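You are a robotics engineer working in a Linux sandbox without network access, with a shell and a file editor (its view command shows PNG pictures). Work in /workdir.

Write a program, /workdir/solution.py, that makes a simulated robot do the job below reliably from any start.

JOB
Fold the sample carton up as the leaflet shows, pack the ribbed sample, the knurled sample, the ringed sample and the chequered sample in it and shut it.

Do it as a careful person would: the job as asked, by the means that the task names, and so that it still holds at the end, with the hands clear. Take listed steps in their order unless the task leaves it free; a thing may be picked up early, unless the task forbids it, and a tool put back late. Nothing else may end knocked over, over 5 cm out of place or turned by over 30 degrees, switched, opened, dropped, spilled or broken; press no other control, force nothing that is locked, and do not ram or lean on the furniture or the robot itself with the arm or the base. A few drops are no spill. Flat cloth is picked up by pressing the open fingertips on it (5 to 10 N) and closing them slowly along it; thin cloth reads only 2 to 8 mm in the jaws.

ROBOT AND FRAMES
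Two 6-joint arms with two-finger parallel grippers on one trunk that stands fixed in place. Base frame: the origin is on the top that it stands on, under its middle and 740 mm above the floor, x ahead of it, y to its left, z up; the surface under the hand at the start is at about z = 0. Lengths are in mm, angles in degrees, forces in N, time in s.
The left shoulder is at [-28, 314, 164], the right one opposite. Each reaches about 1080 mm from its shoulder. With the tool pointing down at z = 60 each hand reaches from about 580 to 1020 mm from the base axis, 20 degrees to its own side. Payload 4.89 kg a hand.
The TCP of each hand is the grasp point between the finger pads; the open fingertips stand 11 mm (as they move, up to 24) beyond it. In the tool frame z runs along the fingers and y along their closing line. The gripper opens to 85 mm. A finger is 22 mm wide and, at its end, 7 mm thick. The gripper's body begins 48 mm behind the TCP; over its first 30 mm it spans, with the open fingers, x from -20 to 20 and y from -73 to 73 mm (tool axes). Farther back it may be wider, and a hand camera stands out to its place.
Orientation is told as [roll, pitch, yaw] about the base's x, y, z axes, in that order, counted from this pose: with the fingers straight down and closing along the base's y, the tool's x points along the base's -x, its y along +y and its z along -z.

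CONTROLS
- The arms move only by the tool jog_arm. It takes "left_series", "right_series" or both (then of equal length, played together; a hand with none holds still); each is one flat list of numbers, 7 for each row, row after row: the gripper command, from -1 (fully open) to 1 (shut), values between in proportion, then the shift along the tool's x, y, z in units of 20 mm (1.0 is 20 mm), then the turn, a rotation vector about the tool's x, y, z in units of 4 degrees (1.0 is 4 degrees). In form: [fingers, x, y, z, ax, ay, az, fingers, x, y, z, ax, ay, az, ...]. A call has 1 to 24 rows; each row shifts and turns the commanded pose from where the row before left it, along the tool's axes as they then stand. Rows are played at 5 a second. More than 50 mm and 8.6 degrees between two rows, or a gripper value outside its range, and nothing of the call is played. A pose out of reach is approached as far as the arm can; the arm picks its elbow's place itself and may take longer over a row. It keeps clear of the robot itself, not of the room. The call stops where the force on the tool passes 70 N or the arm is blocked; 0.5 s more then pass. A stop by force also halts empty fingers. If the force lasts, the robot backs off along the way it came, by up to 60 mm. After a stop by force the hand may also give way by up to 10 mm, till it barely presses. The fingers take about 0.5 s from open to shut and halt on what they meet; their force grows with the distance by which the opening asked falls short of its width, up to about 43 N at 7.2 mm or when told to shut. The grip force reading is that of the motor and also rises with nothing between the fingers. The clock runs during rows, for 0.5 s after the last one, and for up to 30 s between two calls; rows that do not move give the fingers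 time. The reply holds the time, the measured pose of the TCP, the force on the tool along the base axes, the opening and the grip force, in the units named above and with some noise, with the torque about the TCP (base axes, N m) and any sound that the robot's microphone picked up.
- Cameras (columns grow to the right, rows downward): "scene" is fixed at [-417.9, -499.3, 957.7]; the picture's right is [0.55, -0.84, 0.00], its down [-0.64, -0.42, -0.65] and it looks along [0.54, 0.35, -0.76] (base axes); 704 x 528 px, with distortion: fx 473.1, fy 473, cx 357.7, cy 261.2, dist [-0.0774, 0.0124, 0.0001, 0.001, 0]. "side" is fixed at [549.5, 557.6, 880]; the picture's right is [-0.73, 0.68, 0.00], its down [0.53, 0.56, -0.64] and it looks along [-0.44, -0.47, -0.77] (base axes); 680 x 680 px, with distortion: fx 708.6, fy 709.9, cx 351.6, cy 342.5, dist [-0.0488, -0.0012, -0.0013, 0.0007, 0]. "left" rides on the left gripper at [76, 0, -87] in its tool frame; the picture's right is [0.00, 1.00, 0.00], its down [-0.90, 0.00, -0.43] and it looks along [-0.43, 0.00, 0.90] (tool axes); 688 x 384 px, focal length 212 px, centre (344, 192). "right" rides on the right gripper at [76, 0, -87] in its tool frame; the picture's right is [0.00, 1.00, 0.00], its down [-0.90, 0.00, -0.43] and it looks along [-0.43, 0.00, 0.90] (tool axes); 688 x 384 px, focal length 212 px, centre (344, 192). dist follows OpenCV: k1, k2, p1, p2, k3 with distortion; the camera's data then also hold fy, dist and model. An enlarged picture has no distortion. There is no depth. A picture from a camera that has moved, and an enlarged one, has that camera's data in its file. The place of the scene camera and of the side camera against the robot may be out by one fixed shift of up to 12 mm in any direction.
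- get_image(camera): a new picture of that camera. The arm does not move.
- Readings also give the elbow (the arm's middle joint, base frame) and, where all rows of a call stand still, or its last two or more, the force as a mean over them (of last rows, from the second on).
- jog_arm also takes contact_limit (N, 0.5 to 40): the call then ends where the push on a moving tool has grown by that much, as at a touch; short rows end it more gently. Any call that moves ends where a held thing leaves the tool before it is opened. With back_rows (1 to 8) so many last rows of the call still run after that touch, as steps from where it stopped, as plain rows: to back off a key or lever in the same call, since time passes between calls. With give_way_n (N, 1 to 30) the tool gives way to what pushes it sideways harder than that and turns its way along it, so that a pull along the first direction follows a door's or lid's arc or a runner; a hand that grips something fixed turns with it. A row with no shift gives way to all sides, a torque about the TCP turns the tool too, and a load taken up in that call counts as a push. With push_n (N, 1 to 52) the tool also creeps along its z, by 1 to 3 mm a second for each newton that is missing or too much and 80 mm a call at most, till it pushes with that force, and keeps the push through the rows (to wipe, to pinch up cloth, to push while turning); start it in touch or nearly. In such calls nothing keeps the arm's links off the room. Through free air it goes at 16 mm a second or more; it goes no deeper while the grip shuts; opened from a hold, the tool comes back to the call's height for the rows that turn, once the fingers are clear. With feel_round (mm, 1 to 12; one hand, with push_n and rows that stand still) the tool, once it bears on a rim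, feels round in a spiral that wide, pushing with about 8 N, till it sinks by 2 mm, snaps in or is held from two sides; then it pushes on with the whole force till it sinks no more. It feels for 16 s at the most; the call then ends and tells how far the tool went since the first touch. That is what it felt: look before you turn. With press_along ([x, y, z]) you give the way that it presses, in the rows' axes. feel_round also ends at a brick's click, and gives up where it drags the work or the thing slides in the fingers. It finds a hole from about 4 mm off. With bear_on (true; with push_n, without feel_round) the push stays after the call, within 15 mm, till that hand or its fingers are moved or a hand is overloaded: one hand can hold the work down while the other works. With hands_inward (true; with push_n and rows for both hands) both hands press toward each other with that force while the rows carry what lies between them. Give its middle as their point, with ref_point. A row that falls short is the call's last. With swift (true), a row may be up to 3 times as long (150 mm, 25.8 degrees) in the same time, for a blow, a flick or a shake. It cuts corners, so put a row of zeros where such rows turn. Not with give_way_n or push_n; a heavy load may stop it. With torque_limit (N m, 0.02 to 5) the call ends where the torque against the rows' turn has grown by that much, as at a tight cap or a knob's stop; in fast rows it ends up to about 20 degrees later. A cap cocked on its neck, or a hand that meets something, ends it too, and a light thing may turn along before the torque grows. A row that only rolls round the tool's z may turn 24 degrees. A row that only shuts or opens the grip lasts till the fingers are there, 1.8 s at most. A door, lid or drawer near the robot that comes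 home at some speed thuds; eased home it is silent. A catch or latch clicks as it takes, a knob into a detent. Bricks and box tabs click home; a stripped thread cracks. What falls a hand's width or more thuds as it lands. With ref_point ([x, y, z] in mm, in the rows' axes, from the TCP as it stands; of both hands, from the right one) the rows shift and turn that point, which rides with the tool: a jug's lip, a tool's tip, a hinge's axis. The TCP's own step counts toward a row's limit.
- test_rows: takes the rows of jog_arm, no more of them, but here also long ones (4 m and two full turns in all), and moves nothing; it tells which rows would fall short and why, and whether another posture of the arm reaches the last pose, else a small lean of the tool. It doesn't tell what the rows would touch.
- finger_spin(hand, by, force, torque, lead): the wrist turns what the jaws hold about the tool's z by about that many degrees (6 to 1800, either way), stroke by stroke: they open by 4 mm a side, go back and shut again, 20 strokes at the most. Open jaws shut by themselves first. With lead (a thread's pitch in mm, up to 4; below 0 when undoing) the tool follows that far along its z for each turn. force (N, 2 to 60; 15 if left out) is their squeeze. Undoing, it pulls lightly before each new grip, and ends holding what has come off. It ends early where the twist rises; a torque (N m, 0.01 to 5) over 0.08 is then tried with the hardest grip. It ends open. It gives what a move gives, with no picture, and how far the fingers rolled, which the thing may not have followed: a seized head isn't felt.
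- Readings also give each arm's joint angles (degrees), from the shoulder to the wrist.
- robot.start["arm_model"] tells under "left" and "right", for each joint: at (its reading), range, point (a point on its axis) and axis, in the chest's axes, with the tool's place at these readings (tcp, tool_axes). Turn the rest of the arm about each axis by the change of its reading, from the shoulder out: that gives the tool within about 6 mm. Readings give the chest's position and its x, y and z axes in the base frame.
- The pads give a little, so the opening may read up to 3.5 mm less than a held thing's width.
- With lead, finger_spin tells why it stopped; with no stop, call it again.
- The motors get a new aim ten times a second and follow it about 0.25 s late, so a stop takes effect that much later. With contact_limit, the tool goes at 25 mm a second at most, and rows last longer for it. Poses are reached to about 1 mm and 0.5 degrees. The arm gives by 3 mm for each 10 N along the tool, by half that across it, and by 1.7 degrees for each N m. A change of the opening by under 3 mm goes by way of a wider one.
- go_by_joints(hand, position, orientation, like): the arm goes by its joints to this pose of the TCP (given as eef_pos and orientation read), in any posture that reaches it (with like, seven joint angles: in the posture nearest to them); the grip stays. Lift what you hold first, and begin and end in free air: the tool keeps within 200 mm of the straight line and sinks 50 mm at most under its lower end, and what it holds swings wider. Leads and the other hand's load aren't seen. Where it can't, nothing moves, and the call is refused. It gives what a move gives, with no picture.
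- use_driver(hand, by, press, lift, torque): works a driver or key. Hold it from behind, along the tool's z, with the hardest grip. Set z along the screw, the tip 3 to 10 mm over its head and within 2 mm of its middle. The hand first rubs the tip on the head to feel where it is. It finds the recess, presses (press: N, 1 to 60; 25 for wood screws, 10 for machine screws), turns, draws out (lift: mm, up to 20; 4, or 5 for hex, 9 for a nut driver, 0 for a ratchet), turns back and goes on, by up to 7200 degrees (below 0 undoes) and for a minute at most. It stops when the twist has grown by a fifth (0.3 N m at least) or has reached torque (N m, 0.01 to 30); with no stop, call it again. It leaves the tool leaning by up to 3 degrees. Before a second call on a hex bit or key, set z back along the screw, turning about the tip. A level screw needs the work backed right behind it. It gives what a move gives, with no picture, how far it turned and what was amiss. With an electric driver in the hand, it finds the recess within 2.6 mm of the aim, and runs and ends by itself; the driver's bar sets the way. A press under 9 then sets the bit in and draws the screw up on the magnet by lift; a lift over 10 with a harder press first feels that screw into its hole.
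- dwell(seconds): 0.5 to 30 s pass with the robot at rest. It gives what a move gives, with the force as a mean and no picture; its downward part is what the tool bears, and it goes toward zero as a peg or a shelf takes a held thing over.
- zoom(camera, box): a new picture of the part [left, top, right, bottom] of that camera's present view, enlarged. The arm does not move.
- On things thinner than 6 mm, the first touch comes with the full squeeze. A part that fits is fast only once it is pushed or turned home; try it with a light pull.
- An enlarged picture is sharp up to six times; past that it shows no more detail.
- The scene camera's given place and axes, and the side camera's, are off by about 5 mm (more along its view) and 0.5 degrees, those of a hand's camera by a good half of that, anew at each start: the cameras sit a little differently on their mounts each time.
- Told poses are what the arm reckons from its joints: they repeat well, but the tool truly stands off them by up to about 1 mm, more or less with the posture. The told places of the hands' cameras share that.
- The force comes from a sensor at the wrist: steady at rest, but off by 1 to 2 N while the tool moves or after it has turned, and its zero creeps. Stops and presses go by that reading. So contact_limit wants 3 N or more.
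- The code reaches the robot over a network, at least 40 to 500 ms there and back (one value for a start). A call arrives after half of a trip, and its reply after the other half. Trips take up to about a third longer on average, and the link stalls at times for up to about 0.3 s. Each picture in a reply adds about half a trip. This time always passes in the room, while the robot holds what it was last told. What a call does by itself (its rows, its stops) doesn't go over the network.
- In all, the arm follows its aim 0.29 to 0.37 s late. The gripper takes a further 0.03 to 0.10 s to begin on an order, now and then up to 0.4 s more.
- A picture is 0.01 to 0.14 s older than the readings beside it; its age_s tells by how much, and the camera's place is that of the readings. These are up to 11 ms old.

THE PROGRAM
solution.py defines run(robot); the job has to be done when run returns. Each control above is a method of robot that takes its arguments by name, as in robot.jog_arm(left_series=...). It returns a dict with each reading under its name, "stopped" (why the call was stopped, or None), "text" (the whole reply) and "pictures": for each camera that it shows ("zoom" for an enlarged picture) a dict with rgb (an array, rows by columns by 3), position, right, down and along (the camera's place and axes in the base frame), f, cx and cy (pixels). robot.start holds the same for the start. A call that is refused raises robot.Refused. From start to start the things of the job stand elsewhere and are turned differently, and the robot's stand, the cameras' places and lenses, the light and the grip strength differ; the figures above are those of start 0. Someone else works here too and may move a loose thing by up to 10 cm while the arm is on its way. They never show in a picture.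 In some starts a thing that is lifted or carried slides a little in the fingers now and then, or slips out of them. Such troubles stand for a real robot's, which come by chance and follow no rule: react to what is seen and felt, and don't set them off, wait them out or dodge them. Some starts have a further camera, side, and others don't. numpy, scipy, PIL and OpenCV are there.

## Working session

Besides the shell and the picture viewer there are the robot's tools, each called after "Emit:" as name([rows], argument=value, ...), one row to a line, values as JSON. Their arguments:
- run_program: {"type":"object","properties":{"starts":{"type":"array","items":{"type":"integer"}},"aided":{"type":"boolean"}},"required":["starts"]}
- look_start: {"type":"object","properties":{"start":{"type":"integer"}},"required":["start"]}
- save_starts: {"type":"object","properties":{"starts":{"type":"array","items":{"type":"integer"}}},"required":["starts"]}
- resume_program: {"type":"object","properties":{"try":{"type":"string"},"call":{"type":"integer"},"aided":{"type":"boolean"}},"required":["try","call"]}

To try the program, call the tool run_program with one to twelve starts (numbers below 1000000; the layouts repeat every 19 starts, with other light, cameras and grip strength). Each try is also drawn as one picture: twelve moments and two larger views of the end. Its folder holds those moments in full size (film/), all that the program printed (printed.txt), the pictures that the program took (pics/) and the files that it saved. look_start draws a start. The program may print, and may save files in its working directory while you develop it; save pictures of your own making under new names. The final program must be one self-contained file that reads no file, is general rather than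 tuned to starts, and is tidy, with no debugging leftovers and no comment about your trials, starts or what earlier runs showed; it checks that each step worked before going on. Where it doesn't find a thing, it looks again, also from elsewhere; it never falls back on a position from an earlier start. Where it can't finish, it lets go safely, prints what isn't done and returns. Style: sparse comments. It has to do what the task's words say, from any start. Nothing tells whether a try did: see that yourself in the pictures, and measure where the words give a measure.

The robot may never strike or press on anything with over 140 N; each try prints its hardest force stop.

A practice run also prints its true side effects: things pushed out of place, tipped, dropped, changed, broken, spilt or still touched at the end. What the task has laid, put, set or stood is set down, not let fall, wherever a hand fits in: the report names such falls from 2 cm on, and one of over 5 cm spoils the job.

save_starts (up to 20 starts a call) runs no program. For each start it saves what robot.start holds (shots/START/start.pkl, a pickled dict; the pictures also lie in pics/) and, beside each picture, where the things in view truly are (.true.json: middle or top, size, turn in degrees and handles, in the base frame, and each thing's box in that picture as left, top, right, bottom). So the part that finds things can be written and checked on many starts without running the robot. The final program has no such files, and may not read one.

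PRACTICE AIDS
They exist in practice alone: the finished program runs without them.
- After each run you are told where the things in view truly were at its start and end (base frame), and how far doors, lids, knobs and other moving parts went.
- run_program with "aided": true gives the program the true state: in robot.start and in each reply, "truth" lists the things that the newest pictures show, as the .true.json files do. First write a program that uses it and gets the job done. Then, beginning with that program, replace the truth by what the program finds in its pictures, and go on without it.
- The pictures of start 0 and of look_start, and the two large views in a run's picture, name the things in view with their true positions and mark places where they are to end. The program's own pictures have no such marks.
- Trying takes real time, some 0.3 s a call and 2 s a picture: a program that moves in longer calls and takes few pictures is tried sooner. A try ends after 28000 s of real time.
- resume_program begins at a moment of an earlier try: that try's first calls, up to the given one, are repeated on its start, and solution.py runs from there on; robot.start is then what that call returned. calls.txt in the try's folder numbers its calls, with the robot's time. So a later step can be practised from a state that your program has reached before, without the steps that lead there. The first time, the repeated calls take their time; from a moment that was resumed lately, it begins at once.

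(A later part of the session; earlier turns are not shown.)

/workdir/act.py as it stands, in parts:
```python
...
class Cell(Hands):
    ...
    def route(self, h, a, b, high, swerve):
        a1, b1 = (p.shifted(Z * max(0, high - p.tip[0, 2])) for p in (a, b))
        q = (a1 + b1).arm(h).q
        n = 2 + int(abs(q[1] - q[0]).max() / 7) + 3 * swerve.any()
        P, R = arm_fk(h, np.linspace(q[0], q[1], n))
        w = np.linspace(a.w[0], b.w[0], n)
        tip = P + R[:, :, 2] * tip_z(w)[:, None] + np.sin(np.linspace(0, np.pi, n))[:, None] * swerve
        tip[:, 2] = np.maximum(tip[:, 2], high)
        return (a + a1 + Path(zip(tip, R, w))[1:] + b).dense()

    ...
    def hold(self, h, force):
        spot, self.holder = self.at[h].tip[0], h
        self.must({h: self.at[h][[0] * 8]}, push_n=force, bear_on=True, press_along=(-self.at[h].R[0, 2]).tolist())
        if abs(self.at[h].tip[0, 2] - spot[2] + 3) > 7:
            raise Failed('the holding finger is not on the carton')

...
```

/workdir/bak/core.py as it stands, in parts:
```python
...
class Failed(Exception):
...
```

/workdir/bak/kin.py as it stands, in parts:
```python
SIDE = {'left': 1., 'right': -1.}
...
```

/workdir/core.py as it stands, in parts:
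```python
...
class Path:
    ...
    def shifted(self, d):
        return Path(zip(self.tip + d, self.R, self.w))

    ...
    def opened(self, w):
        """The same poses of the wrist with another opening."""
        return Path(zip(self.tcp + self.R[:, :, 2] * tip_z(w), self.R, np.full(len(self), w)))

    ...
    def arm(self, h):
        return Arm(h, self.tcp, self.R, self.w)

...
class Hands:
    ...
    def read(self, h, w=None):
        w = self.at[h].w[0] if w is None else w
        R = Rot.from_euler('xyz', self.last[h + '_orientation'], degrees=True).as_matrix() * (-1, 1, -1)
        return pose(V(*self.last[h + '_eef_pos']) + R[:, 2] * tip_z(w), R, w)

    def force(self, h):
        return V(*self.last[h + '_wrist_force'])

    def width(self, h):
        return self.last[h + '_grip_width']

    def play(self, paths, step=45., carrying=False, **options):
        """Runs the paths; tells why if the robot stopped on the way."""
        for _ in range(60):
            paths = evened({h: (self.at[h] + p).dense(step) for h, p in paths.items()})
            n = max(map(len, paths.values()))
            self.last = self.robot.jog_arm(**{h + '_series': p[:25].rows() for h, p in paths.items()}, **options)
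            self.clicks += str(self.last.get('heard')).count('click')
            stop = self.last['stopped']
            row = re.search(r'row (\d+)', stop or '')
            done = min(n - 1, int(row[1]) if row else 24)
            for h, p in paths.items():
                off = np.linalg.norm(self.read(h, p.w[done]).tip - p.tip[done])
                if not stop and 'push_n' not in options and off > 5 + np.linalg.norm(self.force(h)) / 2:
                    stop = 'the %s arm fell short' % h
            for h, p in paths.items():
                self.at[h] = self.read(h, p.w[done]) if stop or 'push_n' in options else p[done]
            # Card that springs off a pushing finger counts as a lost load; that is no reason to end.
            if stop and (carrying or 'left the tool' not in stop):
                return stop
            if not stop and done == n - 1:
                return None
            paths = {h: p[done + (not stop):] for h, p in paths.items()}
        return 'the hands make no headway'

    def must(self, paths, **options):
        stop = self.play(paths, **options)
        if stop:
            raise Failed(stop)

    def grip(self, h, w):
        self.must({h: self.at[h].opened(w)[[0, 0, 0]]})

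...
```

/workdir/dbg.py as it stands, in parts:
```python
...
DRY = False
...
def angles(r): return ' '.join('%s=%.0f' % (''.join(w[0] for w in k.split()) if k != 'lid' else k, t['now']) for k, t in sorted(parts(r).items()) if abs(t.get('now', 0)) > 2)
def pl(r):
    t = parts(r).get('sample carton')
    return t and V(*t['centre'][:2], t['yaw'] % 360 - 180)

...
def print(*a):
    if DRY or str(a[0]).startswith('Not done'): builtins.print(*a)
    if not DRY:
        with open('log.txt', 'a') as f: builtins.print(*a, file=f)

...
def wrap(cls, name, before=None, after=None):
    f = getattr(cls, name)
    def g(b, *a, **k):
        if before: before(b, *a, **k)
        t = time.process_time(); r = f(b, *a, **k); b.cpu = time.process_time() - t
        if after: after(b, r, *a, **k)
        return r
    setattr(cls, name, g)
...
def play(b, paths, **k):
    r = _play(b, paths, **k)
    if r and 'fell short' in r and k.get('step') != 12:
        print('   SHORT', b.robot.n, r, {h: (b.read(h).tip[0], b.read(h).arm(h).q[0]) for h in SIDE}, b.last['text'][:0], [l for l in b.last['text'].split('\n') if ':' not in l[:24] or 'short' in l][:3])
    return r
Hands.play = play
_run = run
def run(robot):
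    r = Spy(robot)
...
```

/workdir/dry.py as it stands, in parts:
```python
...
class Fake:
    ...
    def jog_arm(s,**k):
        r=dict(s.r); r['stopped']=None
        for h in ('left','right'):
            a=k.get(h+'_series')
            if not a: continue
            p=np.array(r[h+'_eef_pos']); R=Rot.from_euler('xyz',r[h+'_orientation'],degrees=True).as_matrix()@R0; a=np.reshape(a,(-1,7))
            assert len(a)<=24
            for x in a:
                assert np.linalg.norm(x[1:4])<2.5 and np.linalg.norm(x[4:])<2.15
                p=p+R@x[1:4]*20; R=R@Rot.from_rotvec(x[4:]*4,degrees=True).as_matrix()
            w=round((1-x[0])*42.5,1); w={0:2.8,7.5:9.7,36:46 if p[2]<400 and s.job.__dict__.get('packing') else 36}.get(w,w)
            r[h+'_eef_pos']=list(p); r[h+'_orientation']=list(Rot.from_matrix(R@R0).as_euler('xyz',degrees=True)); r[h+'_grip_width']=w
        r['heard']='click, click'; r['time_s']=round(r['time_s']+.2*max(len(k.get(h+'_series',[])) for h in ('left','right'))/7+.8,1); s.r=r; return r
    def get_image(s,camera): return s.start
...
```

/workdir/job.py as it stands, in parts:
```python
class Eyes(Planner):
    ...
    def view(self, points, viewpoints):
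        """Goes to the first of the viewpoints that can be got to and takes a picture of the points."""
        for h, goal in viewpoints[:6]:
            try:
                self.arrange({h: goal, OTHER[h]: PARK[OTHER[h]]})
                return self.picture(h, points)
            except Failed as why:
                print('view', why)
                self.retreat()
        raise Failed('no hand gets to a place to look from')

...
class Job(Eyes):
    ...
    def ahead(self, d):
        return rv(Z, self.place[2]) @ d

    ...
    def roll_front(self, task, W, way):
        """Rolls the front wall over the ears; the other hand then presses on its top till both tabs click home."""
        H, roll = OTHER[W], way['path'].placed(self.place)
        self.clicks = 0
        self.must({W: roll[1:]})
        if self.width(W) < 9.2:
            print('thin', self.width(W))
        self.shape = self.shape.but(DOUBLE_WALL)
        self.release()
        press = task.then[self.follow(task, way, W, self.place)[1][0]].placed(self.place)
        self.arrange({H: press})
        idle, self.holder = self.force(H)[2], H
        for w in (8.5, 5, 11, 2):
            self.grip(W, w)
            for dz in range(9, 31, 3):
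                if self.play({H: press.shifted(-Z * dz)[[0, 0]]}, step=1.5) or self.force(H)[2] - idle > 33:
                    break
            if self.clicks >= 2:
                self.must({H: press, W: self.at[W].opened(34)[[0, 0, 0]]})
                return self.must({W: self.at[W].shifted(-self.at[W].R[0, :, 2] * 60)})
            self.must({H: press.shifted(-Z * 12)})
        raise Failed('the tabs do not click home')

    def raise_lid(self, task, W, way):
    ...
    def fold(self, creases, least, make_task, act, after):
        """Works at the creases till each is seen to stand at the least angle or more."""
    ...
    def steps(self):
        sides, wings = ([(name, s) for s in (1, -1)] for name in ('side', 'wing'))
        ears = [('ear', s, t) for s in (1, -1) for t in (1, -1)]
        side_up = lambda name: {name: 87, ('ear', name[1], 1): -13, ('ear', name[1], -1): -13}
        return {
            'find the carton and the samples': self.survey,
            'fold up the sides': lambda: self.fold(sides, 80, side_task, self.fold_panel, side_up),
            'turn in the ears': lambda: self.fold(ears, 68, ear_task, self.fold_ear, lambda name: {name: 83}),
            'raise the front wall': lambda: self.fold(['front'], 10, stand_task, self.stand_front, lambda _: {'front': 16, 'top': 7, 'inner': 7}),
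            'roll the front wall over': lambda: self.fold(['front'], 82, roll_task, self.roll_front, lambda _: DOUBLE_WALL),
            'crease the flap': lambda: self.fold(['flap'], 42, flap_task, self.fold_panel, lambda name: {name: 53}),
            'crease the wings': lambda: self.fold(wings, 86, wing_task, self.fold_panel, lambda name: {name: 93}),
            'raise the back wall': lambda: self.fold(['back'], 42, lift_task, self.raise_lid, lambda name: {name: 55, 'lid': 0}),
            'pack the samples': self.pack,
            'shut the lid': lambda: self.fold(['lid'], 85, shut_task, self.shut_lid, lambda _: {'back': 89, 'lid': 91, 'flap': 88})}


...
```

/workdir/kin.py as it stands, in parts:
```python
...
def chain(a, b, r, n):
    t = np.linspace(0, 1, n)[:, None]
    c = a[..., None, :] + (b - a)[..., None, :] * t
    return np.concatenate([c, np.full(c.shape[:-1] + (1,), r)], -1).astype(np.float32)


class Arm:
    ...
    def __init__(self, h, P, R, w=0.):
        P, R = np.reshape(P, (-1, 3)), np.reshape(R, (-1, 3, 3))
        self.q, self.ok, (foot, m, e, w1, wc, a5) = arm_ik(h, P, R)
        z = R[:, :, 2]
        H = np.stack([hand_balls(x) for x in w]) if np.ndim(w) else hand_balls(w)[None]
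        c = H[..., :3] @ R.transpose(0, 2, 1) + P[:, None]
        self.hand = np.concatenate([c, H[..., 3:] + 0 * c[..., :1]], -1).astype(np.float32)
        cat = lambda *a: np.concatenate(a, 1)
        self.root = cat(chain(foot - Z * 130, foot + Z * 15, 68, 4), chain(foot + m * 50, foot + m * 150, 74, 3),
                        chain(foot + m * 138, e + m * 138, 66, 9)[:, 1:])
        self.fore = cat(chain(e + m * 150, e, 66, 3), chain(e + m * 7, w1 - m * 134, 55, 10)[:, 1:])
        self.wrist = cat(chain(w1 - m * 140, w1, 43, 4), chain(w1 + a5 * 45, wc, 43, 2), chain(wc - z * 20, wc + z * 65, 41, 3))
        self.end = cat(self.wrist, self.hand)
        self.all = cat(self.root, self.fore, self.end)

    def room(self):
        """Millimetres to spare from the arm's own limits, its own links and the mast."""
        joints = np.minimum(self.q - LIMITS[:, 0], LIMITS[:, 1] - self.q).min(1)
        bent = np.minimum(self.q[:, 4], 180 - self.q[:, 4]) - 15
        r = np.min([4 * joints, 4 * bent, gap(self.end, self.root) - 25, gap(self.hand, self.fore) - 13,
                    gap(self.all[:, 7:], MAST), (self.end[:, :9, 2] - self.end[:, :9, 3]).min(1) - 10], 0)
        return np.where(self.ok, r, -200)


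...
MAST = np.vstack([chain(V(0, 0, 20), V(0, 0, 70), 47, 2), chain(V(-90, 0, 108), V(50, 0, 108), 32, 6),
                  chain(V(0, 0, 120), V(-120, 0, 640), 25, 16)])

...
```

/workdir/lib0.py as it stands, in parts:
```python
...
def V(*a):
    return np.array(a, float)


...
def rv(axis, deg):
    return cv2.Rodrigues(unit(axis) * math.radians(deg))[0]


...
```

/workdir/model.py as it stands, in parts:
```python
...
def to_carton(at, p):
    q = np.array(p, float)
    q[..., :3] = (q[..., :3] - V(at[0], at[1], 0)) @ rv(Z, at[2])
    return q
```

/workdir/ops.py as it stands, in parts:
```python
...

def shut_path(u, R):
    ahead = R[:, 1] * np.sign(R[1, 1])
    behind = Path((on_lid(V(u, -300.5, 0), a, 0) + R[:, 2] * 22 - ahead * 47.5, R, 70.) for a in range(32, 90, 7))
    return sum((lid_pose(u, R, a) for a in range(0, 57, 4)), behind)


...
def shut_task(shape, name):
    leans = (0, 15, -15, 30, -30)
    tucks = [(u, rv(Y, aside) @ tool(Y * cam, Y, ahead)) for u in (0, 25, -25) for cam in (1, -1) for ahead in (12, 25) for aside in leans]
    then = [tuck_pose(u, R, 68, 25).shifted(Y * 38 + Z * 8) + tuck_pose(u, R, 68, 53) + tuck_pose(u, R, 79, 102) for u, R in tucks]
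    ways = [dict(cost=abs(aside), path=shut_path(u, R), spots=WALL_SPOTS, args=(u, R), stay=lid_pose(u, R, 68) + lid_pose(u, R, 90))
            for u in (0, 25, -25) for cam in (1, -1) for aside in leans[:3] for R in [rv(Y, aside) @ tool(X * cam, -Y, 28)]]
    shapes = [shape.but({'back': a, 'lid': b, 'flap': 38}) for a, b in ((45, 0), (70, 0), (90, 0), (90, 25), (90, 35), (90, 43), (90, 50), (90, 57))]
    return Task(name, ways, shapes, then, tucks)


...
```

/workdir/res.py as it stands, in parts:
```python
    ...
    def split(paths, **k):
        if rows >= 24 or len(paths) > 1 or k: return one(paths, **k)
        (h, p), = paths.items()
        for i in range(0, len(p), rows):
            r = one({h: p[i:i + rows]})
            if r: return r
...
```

```bash
cd /workdir && cp -r *.py bak/ && python3 - <<'E'
import re
def sub(f,a,b):
    s=open(f).read(); assert s.count(a)==1,(f,a,s.count(a)); open(f,'w').write(s.replace(a,b))
sub('kin.py',"self.fore = cat(chain(e + m * 150, e, 66, 3),","self.fore = cat(chain(e + m * 150, e + m * 75, 98, 1), chain(e + m * 75, e, 70, 2),")
sub('kin.py',"chain(V(0, 0, 120), V(-120, 0, 640), 25, 16)])","chain(V(0, 0, 120), V(-150, 0, 770), 25, 20), [(-120, 0, 830, 80)]])")
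sub('kin.py','''"""Millimetres to spare from the arm's own limits, its own links and the mast."""''','''"""Millimetres to spare from the arm's own limits and links, the mast, the table and the wall behind it."""''')
sub('kin.py',"(self.end[:, :9, 2] - self.end[:, :9, 3]).min(1) - 10], 0)","(self.wrist[..., 2] - self.wrist[..., 3]).min(1) - 10,\n                    665 - (self.all[..., 0] + self.all[..., 3]).max(1)], 0)")
sub('act.py',"        tip[:, 2] = np.maximum(tip[:, 2], high)\n","        tip[:, 0], tip[:, 2] = np.minimum(tip[:, 0], 530), np.maximum(tip[:, 2], high)\n")
sub('core.py',"""                if not stop and 'push_n' not in options and off > 5 + np.linalg.norm(self.force(h)) / 2:""",
"""                slack = (4 if h + ' hand out of reach' in self.last['text'] else 14) + np.linalg.norm(self.force(h)) / 2
                if not stop and 'push_n' not in options and off > slack:""")
sub('ops.py',"def shut_path(u, R):","def shut_path(u, R, back):")
sub('ops.py',"for a in range(32, 90, 7))","for a in np.linspace(back - 9, 88, 10))")
sub('ops.py',"path=shut_path(u, R),","path=shut_path(u, R, min(50, shape['back'])),")
sub('ops.py',"for a, b in ((45, 0), (70, 0),","for a, b in ((shape['back'], 0), (70, 0),")
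sub('job.py',"self.fold(['back'], 42, lift_task, self.raise_lid, lambda name: {name: 55, 'lid': 0})","self.fold(['back'], 27, lift_task, self.raise_lid, lambda name: {name: 38, 'lid': 0})")
sub('job.py',"""        if self.width(W) < 9.2:
            print('thin', self.width(W))
""","")
sub('job.py',"""        for w in (8.5, 5, 11, 2):
            self.grip(W, w)
""","""        for w in (8.5, 15, 5, 20):
            self.grip(W, w)
""")
sub('job.py',"""            if self.clicks >= 2:
                self.must({H: press, W: self.at[W].opened(34)[[0, 0, 0]]})
                return self.must({W: self.at[W].shifted(-self.at[W].R[0, :, 2] * 60)})
            self.must({H: press.shifted(-Z * 12)})
        raise Failed('the tabs do not click home')
""","""            self.must({H: press.shifted(-Z * 5)})
            if self.clicks >= 2:
                break
        self.grip(W, 34)
        self.must({W: self.at[W].shifted(-self.at[W].R[0, :, 2] * 60)})
        if self.clicks < 2:
            self.must({H: press.shifted(self.ahead(Y * 1.5 - Z * 7))})
            self.hold(H, 25)
        if self.clicks < 2:
            raise Failed('the tabs do not click home')
""")
sub('job.py',"                print('view', why)\n","")
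s=open('dbg.py').read()
s=s.replace("_run = run\n","""def traced(name, keys):
    f = getattr(Job, name)
    def g(b, *a):
        b.trace = keys.split()
        if not DRY: print('  >', name, a[1] if len(a) > 1 else a[0], {h: (to_carton(b.place, p.tip[0]).round().tolist(), (rv(Z, -b.place[2]) @ p.R[0, :, 2]).round(1).tolist()) for h, p in b.at.items()})
        try: return f(b, *a)
        finally: b.trace = None
    setattr(Job, name, g)
for n, k in (('roll_front', 'fw wt iw'), ('raise_lid', 'bw lid'), ('shut_lid', 'bw lid lf llw rlw'), ('pack_sample', '')): traced(n, k)
def after_play(b, r, paths, **k):
    if getattr(b, 'trace', None) is None or DRY: return
    a = ' '.join(x for x in angles(b.last).split() if x.split('=')[0] in b.trace); p = pl(b.last)
    print('    ~', b.robot.n, *['%s %s F%s w%.1f' % (h[0], to_carton(b.place, b.read(h).tip[0]).round().astype(int).tolist(), (rv(Z, -b.place[2]) @ b.force(h)).round().astype(int).tolist(), b.width(h)) for h in SIDE if h in paths or h == b.holder],
          '' if p is None or abs(p - b.place).max() < 2 else 'MOVED %s' % to_carton((0, 0, b.place[2]), p - b.place).round(), a, (r or '')[:50])
wrap(Hands, 'play', after=after_play)
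_run = run
""")
s=s.replace("{h: (b.read(h).tip[0], b.read(h).arm(h).q[0]) for h in SIDE}, b.last['text'][:0], [l for l in b.last['text'].split('\\n') if ':' not in l[:24] or 'short' in l][:3])","{h: b.read(h).arm(h).q[0].round(1).tolist() for h in SIDE}, [l[60:170] for l in b.last['text'].split('\\n') if 'out of reach' in l])")
open('dbg.py','w').write(s)
s=open('dry.py').read()
s=s.replace("r['heard']='click, click';","r['heard']='click, click'; r['text']='';")
open('dry.py','w').write(s)
E
cat drys.sh; sh mk.sh dbg.py aid.py; time sh drys.sh "$(seq -s' ' 0 18)" 2>&1 | tail -40 | cut -c1-200
```

```text
# drys.sh "layouts" [from [to]]
export OMP_NUM_THREADS=1 OPENBLAS_NUM_THREADS=1
echo $1 | tr ' ' '\n' | timeout 575 xargs -P2 -I{} sh -c "python3 dry.py {} $2 $3 > tmp/dry/{}.txt 2>&1"
for i in $1; do echo "$i: carries $(grep -c 'legs [2-9]\|legs 1[0-9]' tmp/dry/$i.txt) minroom $(grep -o 'room [-0-9]*' tmp/dry/$i.txt | sort -k2 -n | head -1) $(grep -h 'again\|Not done\|Error\|END' tmp/dry/$i.txt | cut -c1-90 | uniq -c | tr -s ' ' | tr '\n' '|')"; done
0: carries 13 minroom room 6  1 END 994|
1: carries 4 minroom room 11  1 END 790|
2: carries 8 minroom room 10  1 END 897|
3: carries 11 minroom room 11  1 END 992|
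4: carries 9 minroom room 6  1 END 896|
5: carries 8 minroom room 14  1 END 900|
6: carries 7 minroom room 10  1 END 853|
7: carries 11 minroom room 7  1 END 936|
8: carries 10 minroom room 10  1 END 950|
9: carries 8 minroom room 9  1 END 865|
10: carries 8 minroom room 9  1 END 880|
11: carries 6 minroom room 10  1 END 854|
12: carries 7 minroom room 9  1 END 872|
13: carries 13 minroom room 9  1 END 1010|
14: carries 9 minroom room 8  1 END 888|
15: carries 10 minroom room 5  1 END 949|
16: carries 6 minroom room 9  1 END 850|
17: carries 7 minroom room 9  1 END 867|
18: carries 11 minroom room 8  1 END 960|
real	8m9.480s
user	15m13.783s
sys	0m15.815s
```

Emit:
run_program(starts=[33,39,44,40,41,42,43,45,47,48,50,54], aided=true)

```text
start 33: the program ran to its end; ended at 1014 s after 432 calls; force stops 0; side effects: none; picture: runs/060_start33/film.png
truly, at the start (base frame, mm): sample carton middle [15.0, 216.0, 2.0], turned 173.0 degrees; ribbed sample middle [41.0, -248.0, 16.0], turned -79.0 degrees; sample carton inside top [15.0, 214.0, 3.0], turned 173.0 degrees; knurled sample middle [116.0, -237.0, 16.0], turned -84.0 degrees; ringed sample middle [191.0, -226.0, 16.0], turned -80.0 degrees; chequered sample middle [266.0, -215.0, 16.0], turned -83.0 degrees; sample carton leaflet middle [437.0, 119.0, 133.0], turned -100.0 degrees
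truly, at the end (base frame, mm): sample carton middle [142.0, 157.0, 2.0], turned -141.0 degrees; ribbed sample middle [111.0, 118.0, 12.0], turned -146.0 degrees; sample carton inside top [143.0, 156.0, 3.0], turned -141.0 degrees; knurled sample middle [170.0, 189.0, 12.0], turned -141.0 degrees; ringed sample middle [178.0, 128.0, 12.0], turned 129.0 degrees; chequered sample middle [108.0, 184.0, 12.0], turned 129.0 degrees; sample carton lid middle [147.0, 151.0, 63.0], turned to 85.8 degrees (shut 90.0, open 0.0); sample carton left lid wing middle [203.0, 204.0, 44.0], turned to 90.5 degrees (shut 90.0, open 0.0); sample carton lid flap middle [95.0, 215.0, 52.0], turned to 91.3 degrees (shut 90.0, open 0.0); sample carton left side middle [205.0, 209.0, 27.0], turned to 89.9 degrees (shut 90.0, open 0.0); sample carton wall top middle [89.0, 222.0, 53.0], turned to 85.3 degrees (shut 90.0, open 0.0); sample carton left front ear middle [130.0, 255.0, 27.0], turned to 89.6 degrees (shut 90.0, open 0.0); sample carton left back ear middle [236.0, 126.0, 27.0], turned to 89.4 degrees (shut 90.0, open 0.0); sample carton inner wall middle [92.0, 219.0, 28.0], turned to 93.9 degrees (shut 90.0, open 0.0); sample carton front wall middle [87.0, 225.0, 27.0], turned to 89.4 degrees (shut 90.0, open 0.0); sample carton back wall middle [198.0, 89.0, 27.0], turned to 86.9 degrees (shut 90.0, open 0.0)
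truly, parts that move: sample carton left side turns from 90 (shut) to 0 (open) degrees: -0 at the start, -0 to 145.9 on the way, 89.9 at the end; sample carton left front ear turns from 90 (shut) to 0 (open) degrees: -0 at the start, -27.1 to 136.2 on the way, 89.6 at the end; sample carton left back ear turns from 90 (shut) to 0 (open) degrees: 0 at the start, -27.1 to 155.4 on the way, 89.4 at the end; sample carton back wall turns from 90 (shut) to 0 (open) degrees: -0 at the start, -1.7 to 90.5 on the way, 86.9 at the end; sample carton lid turns from 90 (shut) to 0 (open) degrees: -0 at the start, -0.6 to 86 on the way, 85.8 at the end; sample carton left lid wing turns from 90 (shut) to 0 (open) degrees: 0 at the start, 0 to 158 on the way, 90.5 at the end; sample carton right back ear turns from 90 (shut) to 0 (open) degrees: 0 at the start, -27.9 to 154.7 on the way, 89.4 at the end; sample carton right side turns from 90 (shut) to 0 (open) degrees: -0 at the start, -0 to 146.8 on the way, 89 at the end

start 39: the program ran to its end; ended at 1139 s after 445 calls; force stops 0; side effects: none; picture: runs/060_start39/film.png
truly, at the start (base frame, mm): sample carton middle [167.0, 182.0, 2.0], turned 150.0 degrees; ribbed sample middle [180.0, -278.0, 16.0], turned -75.0 degrees; sample carton inside top [166.0, 180.0, 3.0], turned 150.0 degrees; knurled sample middle [254.0, -262.0, 16.0], turned -80.0 degrees; ringed sample middle [328.0, -246.0, 16.0], turned -76.0 degrees; chequered sample middle [403.0, -231.0, 16.0], turned -80.0 degrees; sample carton leaflet middle [478.0, 70.0, 133.0], turned -104.0 degrees; sample carton left front ear middle [316.0, 227.0, 2.0], turned to -0.0 degrees (shut 90.0, open 0.0); sample carton left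 side middle [260.0, 129.0, 2.0], turned to -0.0 degrees (shut 90.0, open 0.0); sample board middle [289.0, -255.0, 4.0], turned -78.0 degrees; sample carton left back ear middle [205.0, 32.0, 2.0], turned to 0.0 degrees (shut 90.0, open 0.0)
truly, at the end (base frame, mm): sample carton middle [235.0, 249.0, 2.0], turned -179.0 degrees; ribbed sample middle [192.0, 234.0, 12.0], turned -179.0 degrees; sample carton inside top [235.0, 247.0, 3.0], turned -179.0 degrees; knurled sample middle [244.0, 202.0, 12.0], turned 4.0 degrees; ringed sample middle [281.0, 253.0, 12.0], turned 0.0 degrees; chequered sample middle [226.0, 289.0, 12.0], turned 1.0 degrees; sample carton lid flap middle [236.0, 150.0, 221.0], turned to -24.3 degrees (shut 90.0, open 0.0); sample carton right lid wing middle [159.0, 162.0, 121.0], turned to 89.7 degrees (shut 90.0, open 0.0); sample carton lid middle [236.0, 143.0, 121.0], turned to 49.9 degrees (shut 90.0, open 0.0); sample carton left lid wing middle [313.0, 164.0, 121.0], turned to 88.4 degrees (shut 90.0, open 0.0); sample carton right side middle [153.0, 248.0, 27.0], turned to 89.2 degrees (shut 90.0, open 0.0); sample carton wall top middle [234.0, 332.0, 53.0], turned to 89.2 degrees (shut 90.0, open 0.0); sample carton right back ear middle [182.0, 163.0, 27.0], turned to 86.5 degrees (shut 90.0, open 0.0); sample carton right front ear middle [181.0, 332.0, 27.0], turned to 89.6 degrees (shut 90.0, open 0.0); sample carton inner wall middle [234.0, 329.0, 27.0], turned to 90.0 degrees (shut 90.0, open 0.0); sample carton back wall middle [236.0, 146.0, 21.0], turned to 49.5 degrees (shut 90.0, open 0.0)
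truly, parts that move: sample carton left front ear turns from 90 (shut) to 0 (open) degrees: -0 at the start, -27.9 to 155.5 on the way, 89.6 at the end; sample carton left side turns from 90 (shut) to 0 (open) degrees: -0 at the start, -0 to 146.7 on the way, 89.2 at the end; sample carton left back ear turns from 90 (shut) to 0 (open) degrees: 0 at the start, -27.9 to 116.4 on the way, 86.4 at the end; sample carton front wall turns from 90 (shut) to 0 (open) degrees: -0 at the start, -1.5 to 90.5 on the way, 89.4 at the end; sample carton wall top turns from 90 (shut) to 0 (open) degrees: -0 at the start, -0.5 to 91.2 on the way, 89.2 at the end; sample carton inner wall turns from 90 (shut) to 0 (open) degrees: -0 at the start, -0 to 110.3 on the way, 90 at the end; sample carton right side turns from 90 (shut) to 0 (open) degrees: -0 at the start, -0 to 147.5 on the way, 89.2 at the end; sample carton back wall turns from 90 (shut) to 0 (open) degrees: -0 at the start, -1.1 to 90.5 on the way, 49.5 at the end
Not done: shut the lid. Reason: the card does not stay folded.

start 44: the program ran to its end; ended at 1170 s after 505 calls; force stops 0; side effects: none; picture: runs/060_start44/film.png
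truly, at the start (base frame, mm): sample carton middle [210.0, 164.0, 2.0], turned 179.0 degrees; ribbed sample middle [204.0, -254.0, 16.0], turned -108.0 degrees; sample carton inside top [210.0, 162.0, 3.0], turned 179.0 degrees; knurled sample middle [275.0, -280.0, 16.0], turned -113.0 degrees; ringed sample middle [347.0, -307.0, 16.0], turned -109.0 degrees; chequered sample middle [418.0, -334.0, 16.0], turned -112.0 degrees; sample carton leaflet middle [453.0, 102.0, 133.0], turned -86.0 degrees; sample carton left back ear middle [315.0, 51.0, 2.0], turned to 0.0 degrees (shut 90.0, open 0.0); sample carton left lid wing middle [303.0, -60.0, 2.0], turned to 0.0 degrees (shut 90.0, open 0.0); sample carton left side middle [317.0, 162.0, 2.0], turned to -0.0 degrees (shut 90.0, open 0.0); sample carton lid middle [206.0, -55.0, 2.0], turned to 0.0 degrees (shut 90.0, open 0.0); sample carton back wall middle [208.0, 52.0, 2.0], turned to -0.0 degrees (shut 90.0, open 0.0); sample board middle [309.0, -293.0, 4.0], turned -111.0 degrees; sample carton lid flap middle [205.0, -157.0, 2.0], turned to 0.0 degrees (shut 90.0, open 0.0); sample carton left front ear middle [319.0, 275.0, 2.0], turned to -0.0 degrees (shut 90.0, open 0.0)
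truly, at the end (base frame, mm): sample carton middle [191.0, 242.0, 2.0], turned -144.0 degrees; ribbed sample middle [223.0, 272.0, 12.0], turned 35.0 degrees; sample carton inside top [192.0, 240.0, 3.0], turned -144.0 degrees; knurled sample middle [162.0, 207.0, 12.0], turned 37.0 degrees; ringed sample middle [225.0, 210.0, 12.0], turned 37.0 degrees; chequered sample middle [160.0, 271.0, 12.0], turned 35.0 degrees; sample carton right lid wing middle [204.0, 97.0, 126.0], turned to 93.4 degrees (shut 90.0, open 0.0); sample carton lid flap middle [292.0, 105.0, 216.0], turned to -5.5 degrees (shut 90.0, open 0.0); sample carton lid middle [275.0, 127.0, 117.0], turned to 29.3 degrees (shut 90.0, open 0.0); sample carton left lid wing middle [326.0, 188.0, 126.0], turned to 90.8 degrees (shut 90.0, open 0.0); sample carton inner wall middle [135.0, 318.0, 54.0], turned to 65.4 degrees (shut 90.0, open 0.0); sample carton right side middle [124.0, 193.0, 27.0], turned to 87.3 degrees (shut 90.0, open 0.0); sample carton right back ear middle [198.0, 141.0, 28.0], turned to 86.1 degrees (shut 90.0, open 0.0); sample carton right front ear middle [97.0, 279.0, 28.0], turned to 84.9 degrees (shut 90.0, open 0.0); sample carton wall top middle [120.0, 337.0, 44.0], turned to 49.0 degrees (shut 90.0, open 0.0); sample carton left side middle [257.0, 291.0, 27.0], turned to 87.6 degrees (shut 90.0, open 0.0)
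truly, parts that move: sample carton left back ear turns from 90 (shut) to 0 (open) degrees: 0 at the start, -27.9 to 154.5 on the way, 87.9 at the end; sample carton left lid wing turns from 90 (shut) to 0 (open) degrees: 0 at the start, 0 to 157.6 on the way, 90.8 at the end; sample carton left side turns from 90 (shut) to 0 (open) degrees: -0 at the start, -0 to 146.8 on the way, 87.6 at the end; sample carton lid turns from 90 (shut) to 0 (open) degrees: 0 at the start, -0.9 to 57.5 on the way, 29.3 at the end; sample carton back wall turns from 90 (shut) to 0 (open) degrees: -0 at the start, -0.9 to 90.5 on the way, 73.1 at the end; sample carton lid flap turns from 90 (shut) to 0 (open) degrees: 0 at the start, -26.9 to 102.5 on the way, -5.5 at the end; sample carton left front ear turns from 90 (shut) to 0 (open) degrees: -0 at the start, -27.9 to 155.6 on the way, 85.7 at the end; sample carton front wall turns from 90 (shut) to 0 (open) degrees: -0 at the start, -0.3 to 90.3 on the way, 44.7 at the end
Not done ~~~~~~~~~~~^^^^^
  File "solution.py", line 910, in grip_for
    grips = pinches(self.shape) if self.shape.raised else Holds(BASE_SPOTS, [self.shape]).poses
            ~~~~~~~^^^^^^^^^^^^
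  File "solution.py", line 769, in pinches
    return grips[shape.gap(grips.arm('left').hand) > 0]
           ~~~~~^^^^^^^^^^^^^^^^^^^^^^^^^^^^^^^^^^^^^^^
  File "solution.py", line 189, in __getitem__
    return Path([(self.tip[k], self.R[k], self.w[k]) for k in np.atleast_1d(np.arange(len(self))[i])])
  File "solution.py", line 180, in __init__
    self.tip, self.R, self.w = (np.array(x, float) for x in zip(*steps))
    ^^^^^^^^^^^^^^^^^^^^^^^^
ValueError: not enough values to unpack (expected 3, got 0)

start 40: the program ran to its end; ended at 1014 s after 452 calls; force stops 0; side effects: none; picture: runs/060_start40/film.png
truly, at the start (base frame, mm): sample carton middle [72.0, 180.0, 2.0], turned 156.0 degrees; ribbed sample middle [386.0, -244.0, 16.0], turned 122.0 degrees; sample carton inside top [71.0, 178.0, 3.0], turned 156.0 degrees; knurled sample middle [319.0, -281.0, 16.0], turned 117.0 degrees; ringed sample middle [253.0, -319.0, 16.0], turned 122.0 degrees; chequered sample middle [187.0, -356.0, 16.0], turned 118.0 degrees; sample carton leaflet middle [449.0, 85.0, 133.0], turned -80.0 degrees
truly, at the end (base frame, mm): sample carton middle [142.0, 156.0, 2.0], turned -140.0 degrees; ribbed sample middle [180.0, 124.0, 12.0], turned -144.0 degrees; sample carton inside top [144.0, 155.0, 3.0], turned -140.0 degrees; knurled sample middle [172.0, 190.0, 12.0], turned 129.0 degrees; ringed sample middle [118.0, 120.0, 12.0], turned 130.0 degrees; chequered sample middle [110.0, 182.0, 12.0], turned 129.0 degrees; sample carton lid middle [147.0, 151.0, 51.0], turned to 93.2 degrees (shut 90.0, open 0.0); sample carton left lid wing middle [204.0, 202.0, 32.0], turned to 90.1 degrees (shut 90.0, open 0.0); sample carton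 left side middle [205.0, 209.0, 27.0], turned to 89.4 degrees (shut 90.0, open 0.0); sample carton wall top middle [89.0, 220.0, 53.0], turned to 83.1 degrees (shut 90.0, open 0.0); sample carton left back ear middle [237.0, 126.0, 27.0], turned to 89.4 degrees (shut 90.0, open 0.0); sample carton left front ear middle [129.0, 254.0, 27.0], turned to 89.6 degrees (shut 90.0, open 0.0); sample carton lid flap middle [94.0, 214.0, 29.0], turned to 86.5 degrees (shut 90.0, open 0.0); sample carton inner wall middle [91.0, 217.0, 28.0], turned to 96.1 degrees (shut 90.0, open 0.0); sample carton back wall middle [199.0, 89.0, 27.0], turned to 87.6 degrees (shut 90.0, open 0.0); sample carton front wall middle [87.0, 223.0, 27.0], turned to 89.5 degrees (shut 90.0, open 0.0)
truly, parts that move: sample carton left front ear turns from 90 (shut) to 0 (open) degrees: -0 at the start, -27.9 to 155.6 on the way, 89.6 at the end; sample carton left side turns from 90 (shut) to 0 (open) degrees: -0 at the start, -0 to 146.7 on the way, 89.4 at the end; sample carton front wall turns from 90 (shut) to 0 (open) degrees: -0 at the start, -0 to 90.5 on the way, 89.5 at the end; sample carton wall top turns from 90 (shut) to 0 (open) degrees: -0 at the start, -0 to 86.8 on the way, 83.1 at the end; sample carton inner wall turns from 90 (shut) to 0 (open) degrees: -0 at the start, -0 to 110 on the way, 96.1 at the end; sample carton back wall turns from 90 (shut) to 0 (open) degrees: -0 at the start, -4.3 to 90.5 on the way, 87.6 at the end; sample carton left back ear turns from 90 (shut) to 0 (open) degrees: 0 at the start, -27.9 to 139.7 on the way, 89.4 at the end; sample carton right side turns from 90 (shut) to 0 (open) degrees: -0 at the start, -0 to 145.6 on the way, 88.9 at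 the end

start 41: the program ran to its end; ended at 951 s after 411 calls; force stops 0; side effects: sample knurled was dropped, not set down; knurled sample was let fall 12 cm into its place; picture: runs/060_start41/film.png
truly, at the start (base frame, mm): sample carton middle [35.0, 168.0, 2.0], turned -176.0 degrees; ribbed sample middle [23.0, -245.0, 16.0], turned -97.0 degrees; sample carton inside top [35.0, 166.0, 3.0], turned -176.0 degrees; knurled sample middle [97.0, -258.0, 16.0], turned -102.0 degrees; ringed sample middle [172.0, -270.0, 16.0], turned -98.0 degrees; chequered sample middle [247.0, -283.0, 16.0], turned -101.0 degrees; sample carton leaflet middle [425.0, 103.0, 133.0], turned -81.0 degrees; sample carton left lid wing middle [146.0, -48.0, 2.0], turned to 0.0 degrees (shut 90.0, open 0.0); sample carton left back ear middle [149.0, 63.0, 2.0], turned to 0.0 degrees (shut 90.0, open 0.0); sample carton left side middle [142.0, 175.0, 2.0], turned to -0.0 degrees (shut 90.0, open 0.0); sample carton lid middle [49.0, -51.0, 2.0], turned to 0.0 degrees (shut 90.0, open 0.0); sample board middle [133.0, -264.0, 4.0], turned -100.0 degrees; sample carton lid flap middle [56.0, -153.0, 2.0], turned to 0.0 degrees (shut 90.0, open 0.0); sample carton back wall middle [42.0, 56.0, 2.0], turned to -0.0 degrees (shut 90.0, open 0.0)
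truly, at the end (base frame, mm): sample carton middle [130.0, 245.0, 2.0], turned -167.0 degrees; ribbed sample middle [146.0, 215.0, 12.0], turned 110.0 degrees; sample carton inside top [130.0, 243.0, 3.0], turned -167.0 degrees; knurled sample middle [169.0, 189.0, 23.0], turned -160.0 degrees; ringed sample middle [172.0, -270.0, 16.0], turned -98.0 degrees; chequered sample middle [247.0, -283.0, 16.0], turned -101.0 degrees; sample carton right lid wing middle [99.0, 38.0, 86.0], turned to 93.3 degrees (shut 90.0, open 0.0); sample carton right back ear middle [97.0, 149.0, 27.0], turned to 84.4 degrees (shut 90.0, open 0.0); sample carton lid middle [175.0, 48.0, 68.0], turned to -1.1 degrees (shut 90.0, open 0.0); sample carton left lid wing middle [248.0, 72.0, 86.0], turned to 90.3 degrees (shut 90.0, open 0.0); sample carton left back ear middle [200.0, 173.0, 27.0], turned to 86.1 degrees (shut 90.0, open 0.0); sample carton back wall middle [154.0, 139.0, 15.0], turned to 30.6 degrees (shut 90.0, open 0.0); sample carton right side middle [50.0, 226.0, 27.0], turned to 89.5 degrees (shut 90.0, open 0.0); sample carton lid flap middle [191.0, -23.0, 128.0], turned to 54.3 degrees (shut 90.0, open 0.0); sample carton left side middle [209.0, 263.0, 27.0], turned to 90.5 degrees (shut 90.0, open 0.0); sample carton wall top middle [111.0, 326.0, 53.0], turned to 80.3 degrees (shut 90.0, open 0.0)
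truly, parts that move: sample carton left lid wing turns from 90 (shut) to 0 (open) degrees: 0 at the start, 0 to 156.7 on the way, 90.3 at the end; sample carton left back ear turns from 90 (shut) to 0 (open) degrees: 0 at the start, -27.7 to 156.5 on the way, 86.1 at the end; sample carton left side turns from 90 (shut) to 0 (open) degrees: -0 at the start, -0 to 146.1 on the way, 90.5 at the end; sample carton lid turns from 90 (shut) to 0 (open) degrees: 0 at the start, -1.3 to 4.2 on the way, -1.1 at the end; sample carton lid flap turns from 90 (shut) to 0 (open) degrees: 0 at the start, 0 to 102.3 on the way, 54.3 at the end; sample carton back wall turns from 90 (shut) to 0 (open) degrees: -0 at the start, -1.6 to 34.5 on the way, 30.6 at the end; sample carton left front ear turns from 90 (shut) to 0 (open) degrees: -0 at the start, -27.7 to 156.1 on the way, 89.6 at the end; sample carton right back ear turns from 90 (shut) to 0 (open) degrees: 0 at the start, -27.6 to 153.5 on the way, 84.4 at the end
Not done: pack the samples; shut the lid. Reason: no hand gets to a place to look from.

start 42: the program ran to its end; ended at 1135 s after 515 calls; force stops 0; side effects: none; picture: runs/060_start42/film.png
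truly, at the start (base frame, mm): sample carton middle [41.0, 228.0, 2.0], turned -163.0 degrees; ribbed sample middle [238.0, -405.0, 16.0], turned 15.0 degrees; sample carton inside top [41.0, 226.0, 3.0], turned -163.0 degrees; knurled sample middle [221.0, -331.0, 16.0], turned 10.0 degrees; ringed sample middle [204.0, -257.0, 16.0], turned 15.0 degrees; chequered sample middle [188.0, -183.0, 16.0], turned 11.0 degrees; sample carton leaflet middle [454.0, 118.0, 133.0], turned -88.0 degrees; sample carton left lid wing middle [198.0, 42.0, 2.0], turned to 0.0 degrees (shut 90.0, open 0.0); sample carton lid flap middle [133.0, -80.0, 2.0], turned to 0.0 degrees (shut 90.0, open 0.0); sample carton left back ear middle [175.0, 151.0, 2.0], turned to 0.0 degrees (shut 90.0, open 0.0); sample carton lid middle [104.0, 18.0, 2.0], turned to 0.0 degrees (shut 90.0, open 0.0); sample board middle [213.0, -296.0, 4.0], turned 13.0 degrees; sample carton back wall middle [73.0, 120.0, 2.0], turned to -0.0 degrees (shut 90.0, open 0.0); sample carton right lid wing middle [12.0, -13.0, 2.0], turned to 0.0 degrees (shut 90.0, open 0.0); sample carton left side middle [143.0, 258.0, 2.0], turned to -0.0 degrees (shut 90.0, open 0.0)
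truly, at the end (base frame, mm): sample carton middle [244.0, 212.0, 2.0], turned -178.0 degrees; ribbed sample middle [254.0, 167.0, 12.0], turned -89.0 degrees; sample carton inside top [244.0, 210.0, 3.0], turned -178.0 degrees; knurled sample middle [201.0, 200.0, 12.0], turned 2.0 degrees; ringed sample middle [288.0, 220.0, 12.0], turned -88.0 degrees; chequered sample middle [235.0, 253.0, 12.0], turned -88.0 degrees; sample carton right lid wing middle [173.0, 27.0, 100.0], turned to 92.6 degrees (shut 90.0, open 0.0); sample carton lid middle [250.0, 20.0, 82.0], turned to 0.6 degrees (shut 90.0, open 0.0); sample carton lid flap middle [252.0, -44.0, 153.0], turned to 53.9 degrees (shut 90.0, open 0.0); sample carton right back ear middle [193.0, 125.0, 27.0], turned to 85.3 degrees (shut 90.0, open 0.0); sample carton left lid wing middle [326.0, 32.0, 100.0], turned to 90.8 degrees (shut 90.0, open 0.0); sample carton right side middle [162.0, 210.0, 27.0], turned to 89.5 degrees (shut 90.0, open 0.0); sample carton back wall middle [247.0, 105.0, 17.0], turned to 37.0 degrees (shut 90.0, open 0.0); sample carton left back ear middle [299.0, 129.0, 27.0], turned to 86.0 degrees (shut 90.0, open 0.0); sample carton wall top middle [241.0, 296.0, 53.0], turned to 90.4 degrees (shut 90.0, open 0.0); sample carton left side middle [325.0, 215.0, 27.0], turned to 90.0 degrees (shut 90.0, open 0.0)
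truly, parts that move: sample carton left lid wing turns from 90 (shut) to 0 (open) degrees: 0 at the start, 0 to 157.6 on the way, 90.8 at the end; sample carton lid flap turns from 90 (shut) to 0 (open) degrees: 0 at the start, 0 to 101.4 on the way, 53.9 at the end; sample carton left back ear turns from 90 (shut) to 0 (open) degrees: 0 at the start, -27.9 to 156 on the way, 86 at the end; sample carton lid turns from 90 (shut) to 0 (open) degrees: 0 at the start, -0.4 to 3.7 on the way, 0.6 at the end; sample carton back wall turns from 90 (shut) to 0 (open) degrees: -0 at the start, -1.6 to 37.1 on the way, 37 at the end; sample carton right lid wing turns from 90 (shut) to 0 (open) degrees: 0 at the start, 0 to 155.4 on the way, 92.6 at the end; sample carton left side turns from 90 (shut) to 0 (open) degrees: -0 at the start, -0 to 146.6 on the way, 90 at the end; sample carton right back ear turns from 90 (shut) to 0 (open) degrees: 0 at the start, -27.9 to 145.8 on the way, 85.3 at the end
Not done: shut the lid. Reason: the card does not stay folded.

start 43: the program ran to its end; ended at 1335 s after 551 calls; force stops 0; side effects: parcel flap is still touched; picture: runs/060_start43/film.png
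truly, at the start (base frame, mm): sample carton middle [175.0, 230.0, 2.0], turned 174.0 degrees; ribbed sample middle [70.0, -174.0, 16.0], turned -119.0 degrees; sample carton inside top [174.0, 228.0, 3.0], turned 174.0 degrees; knurled sample middle [135.0, -213.0, 16.0], turned -124.0 degrees; ringed sample middle [200.0, -253.0, 16.0], turned -120.0 degrees; chequered sample middle [264.0, -293.0, 16.0], turned -123.0 degrees; sample carton leaflet middle [480.0, 76.0, 133.0], turned -91.0 degrees; sample carton left back ear middle [270.0, 108.0, 2.0], turned to 0.0 degrees (shut 90.0, open 0.0)
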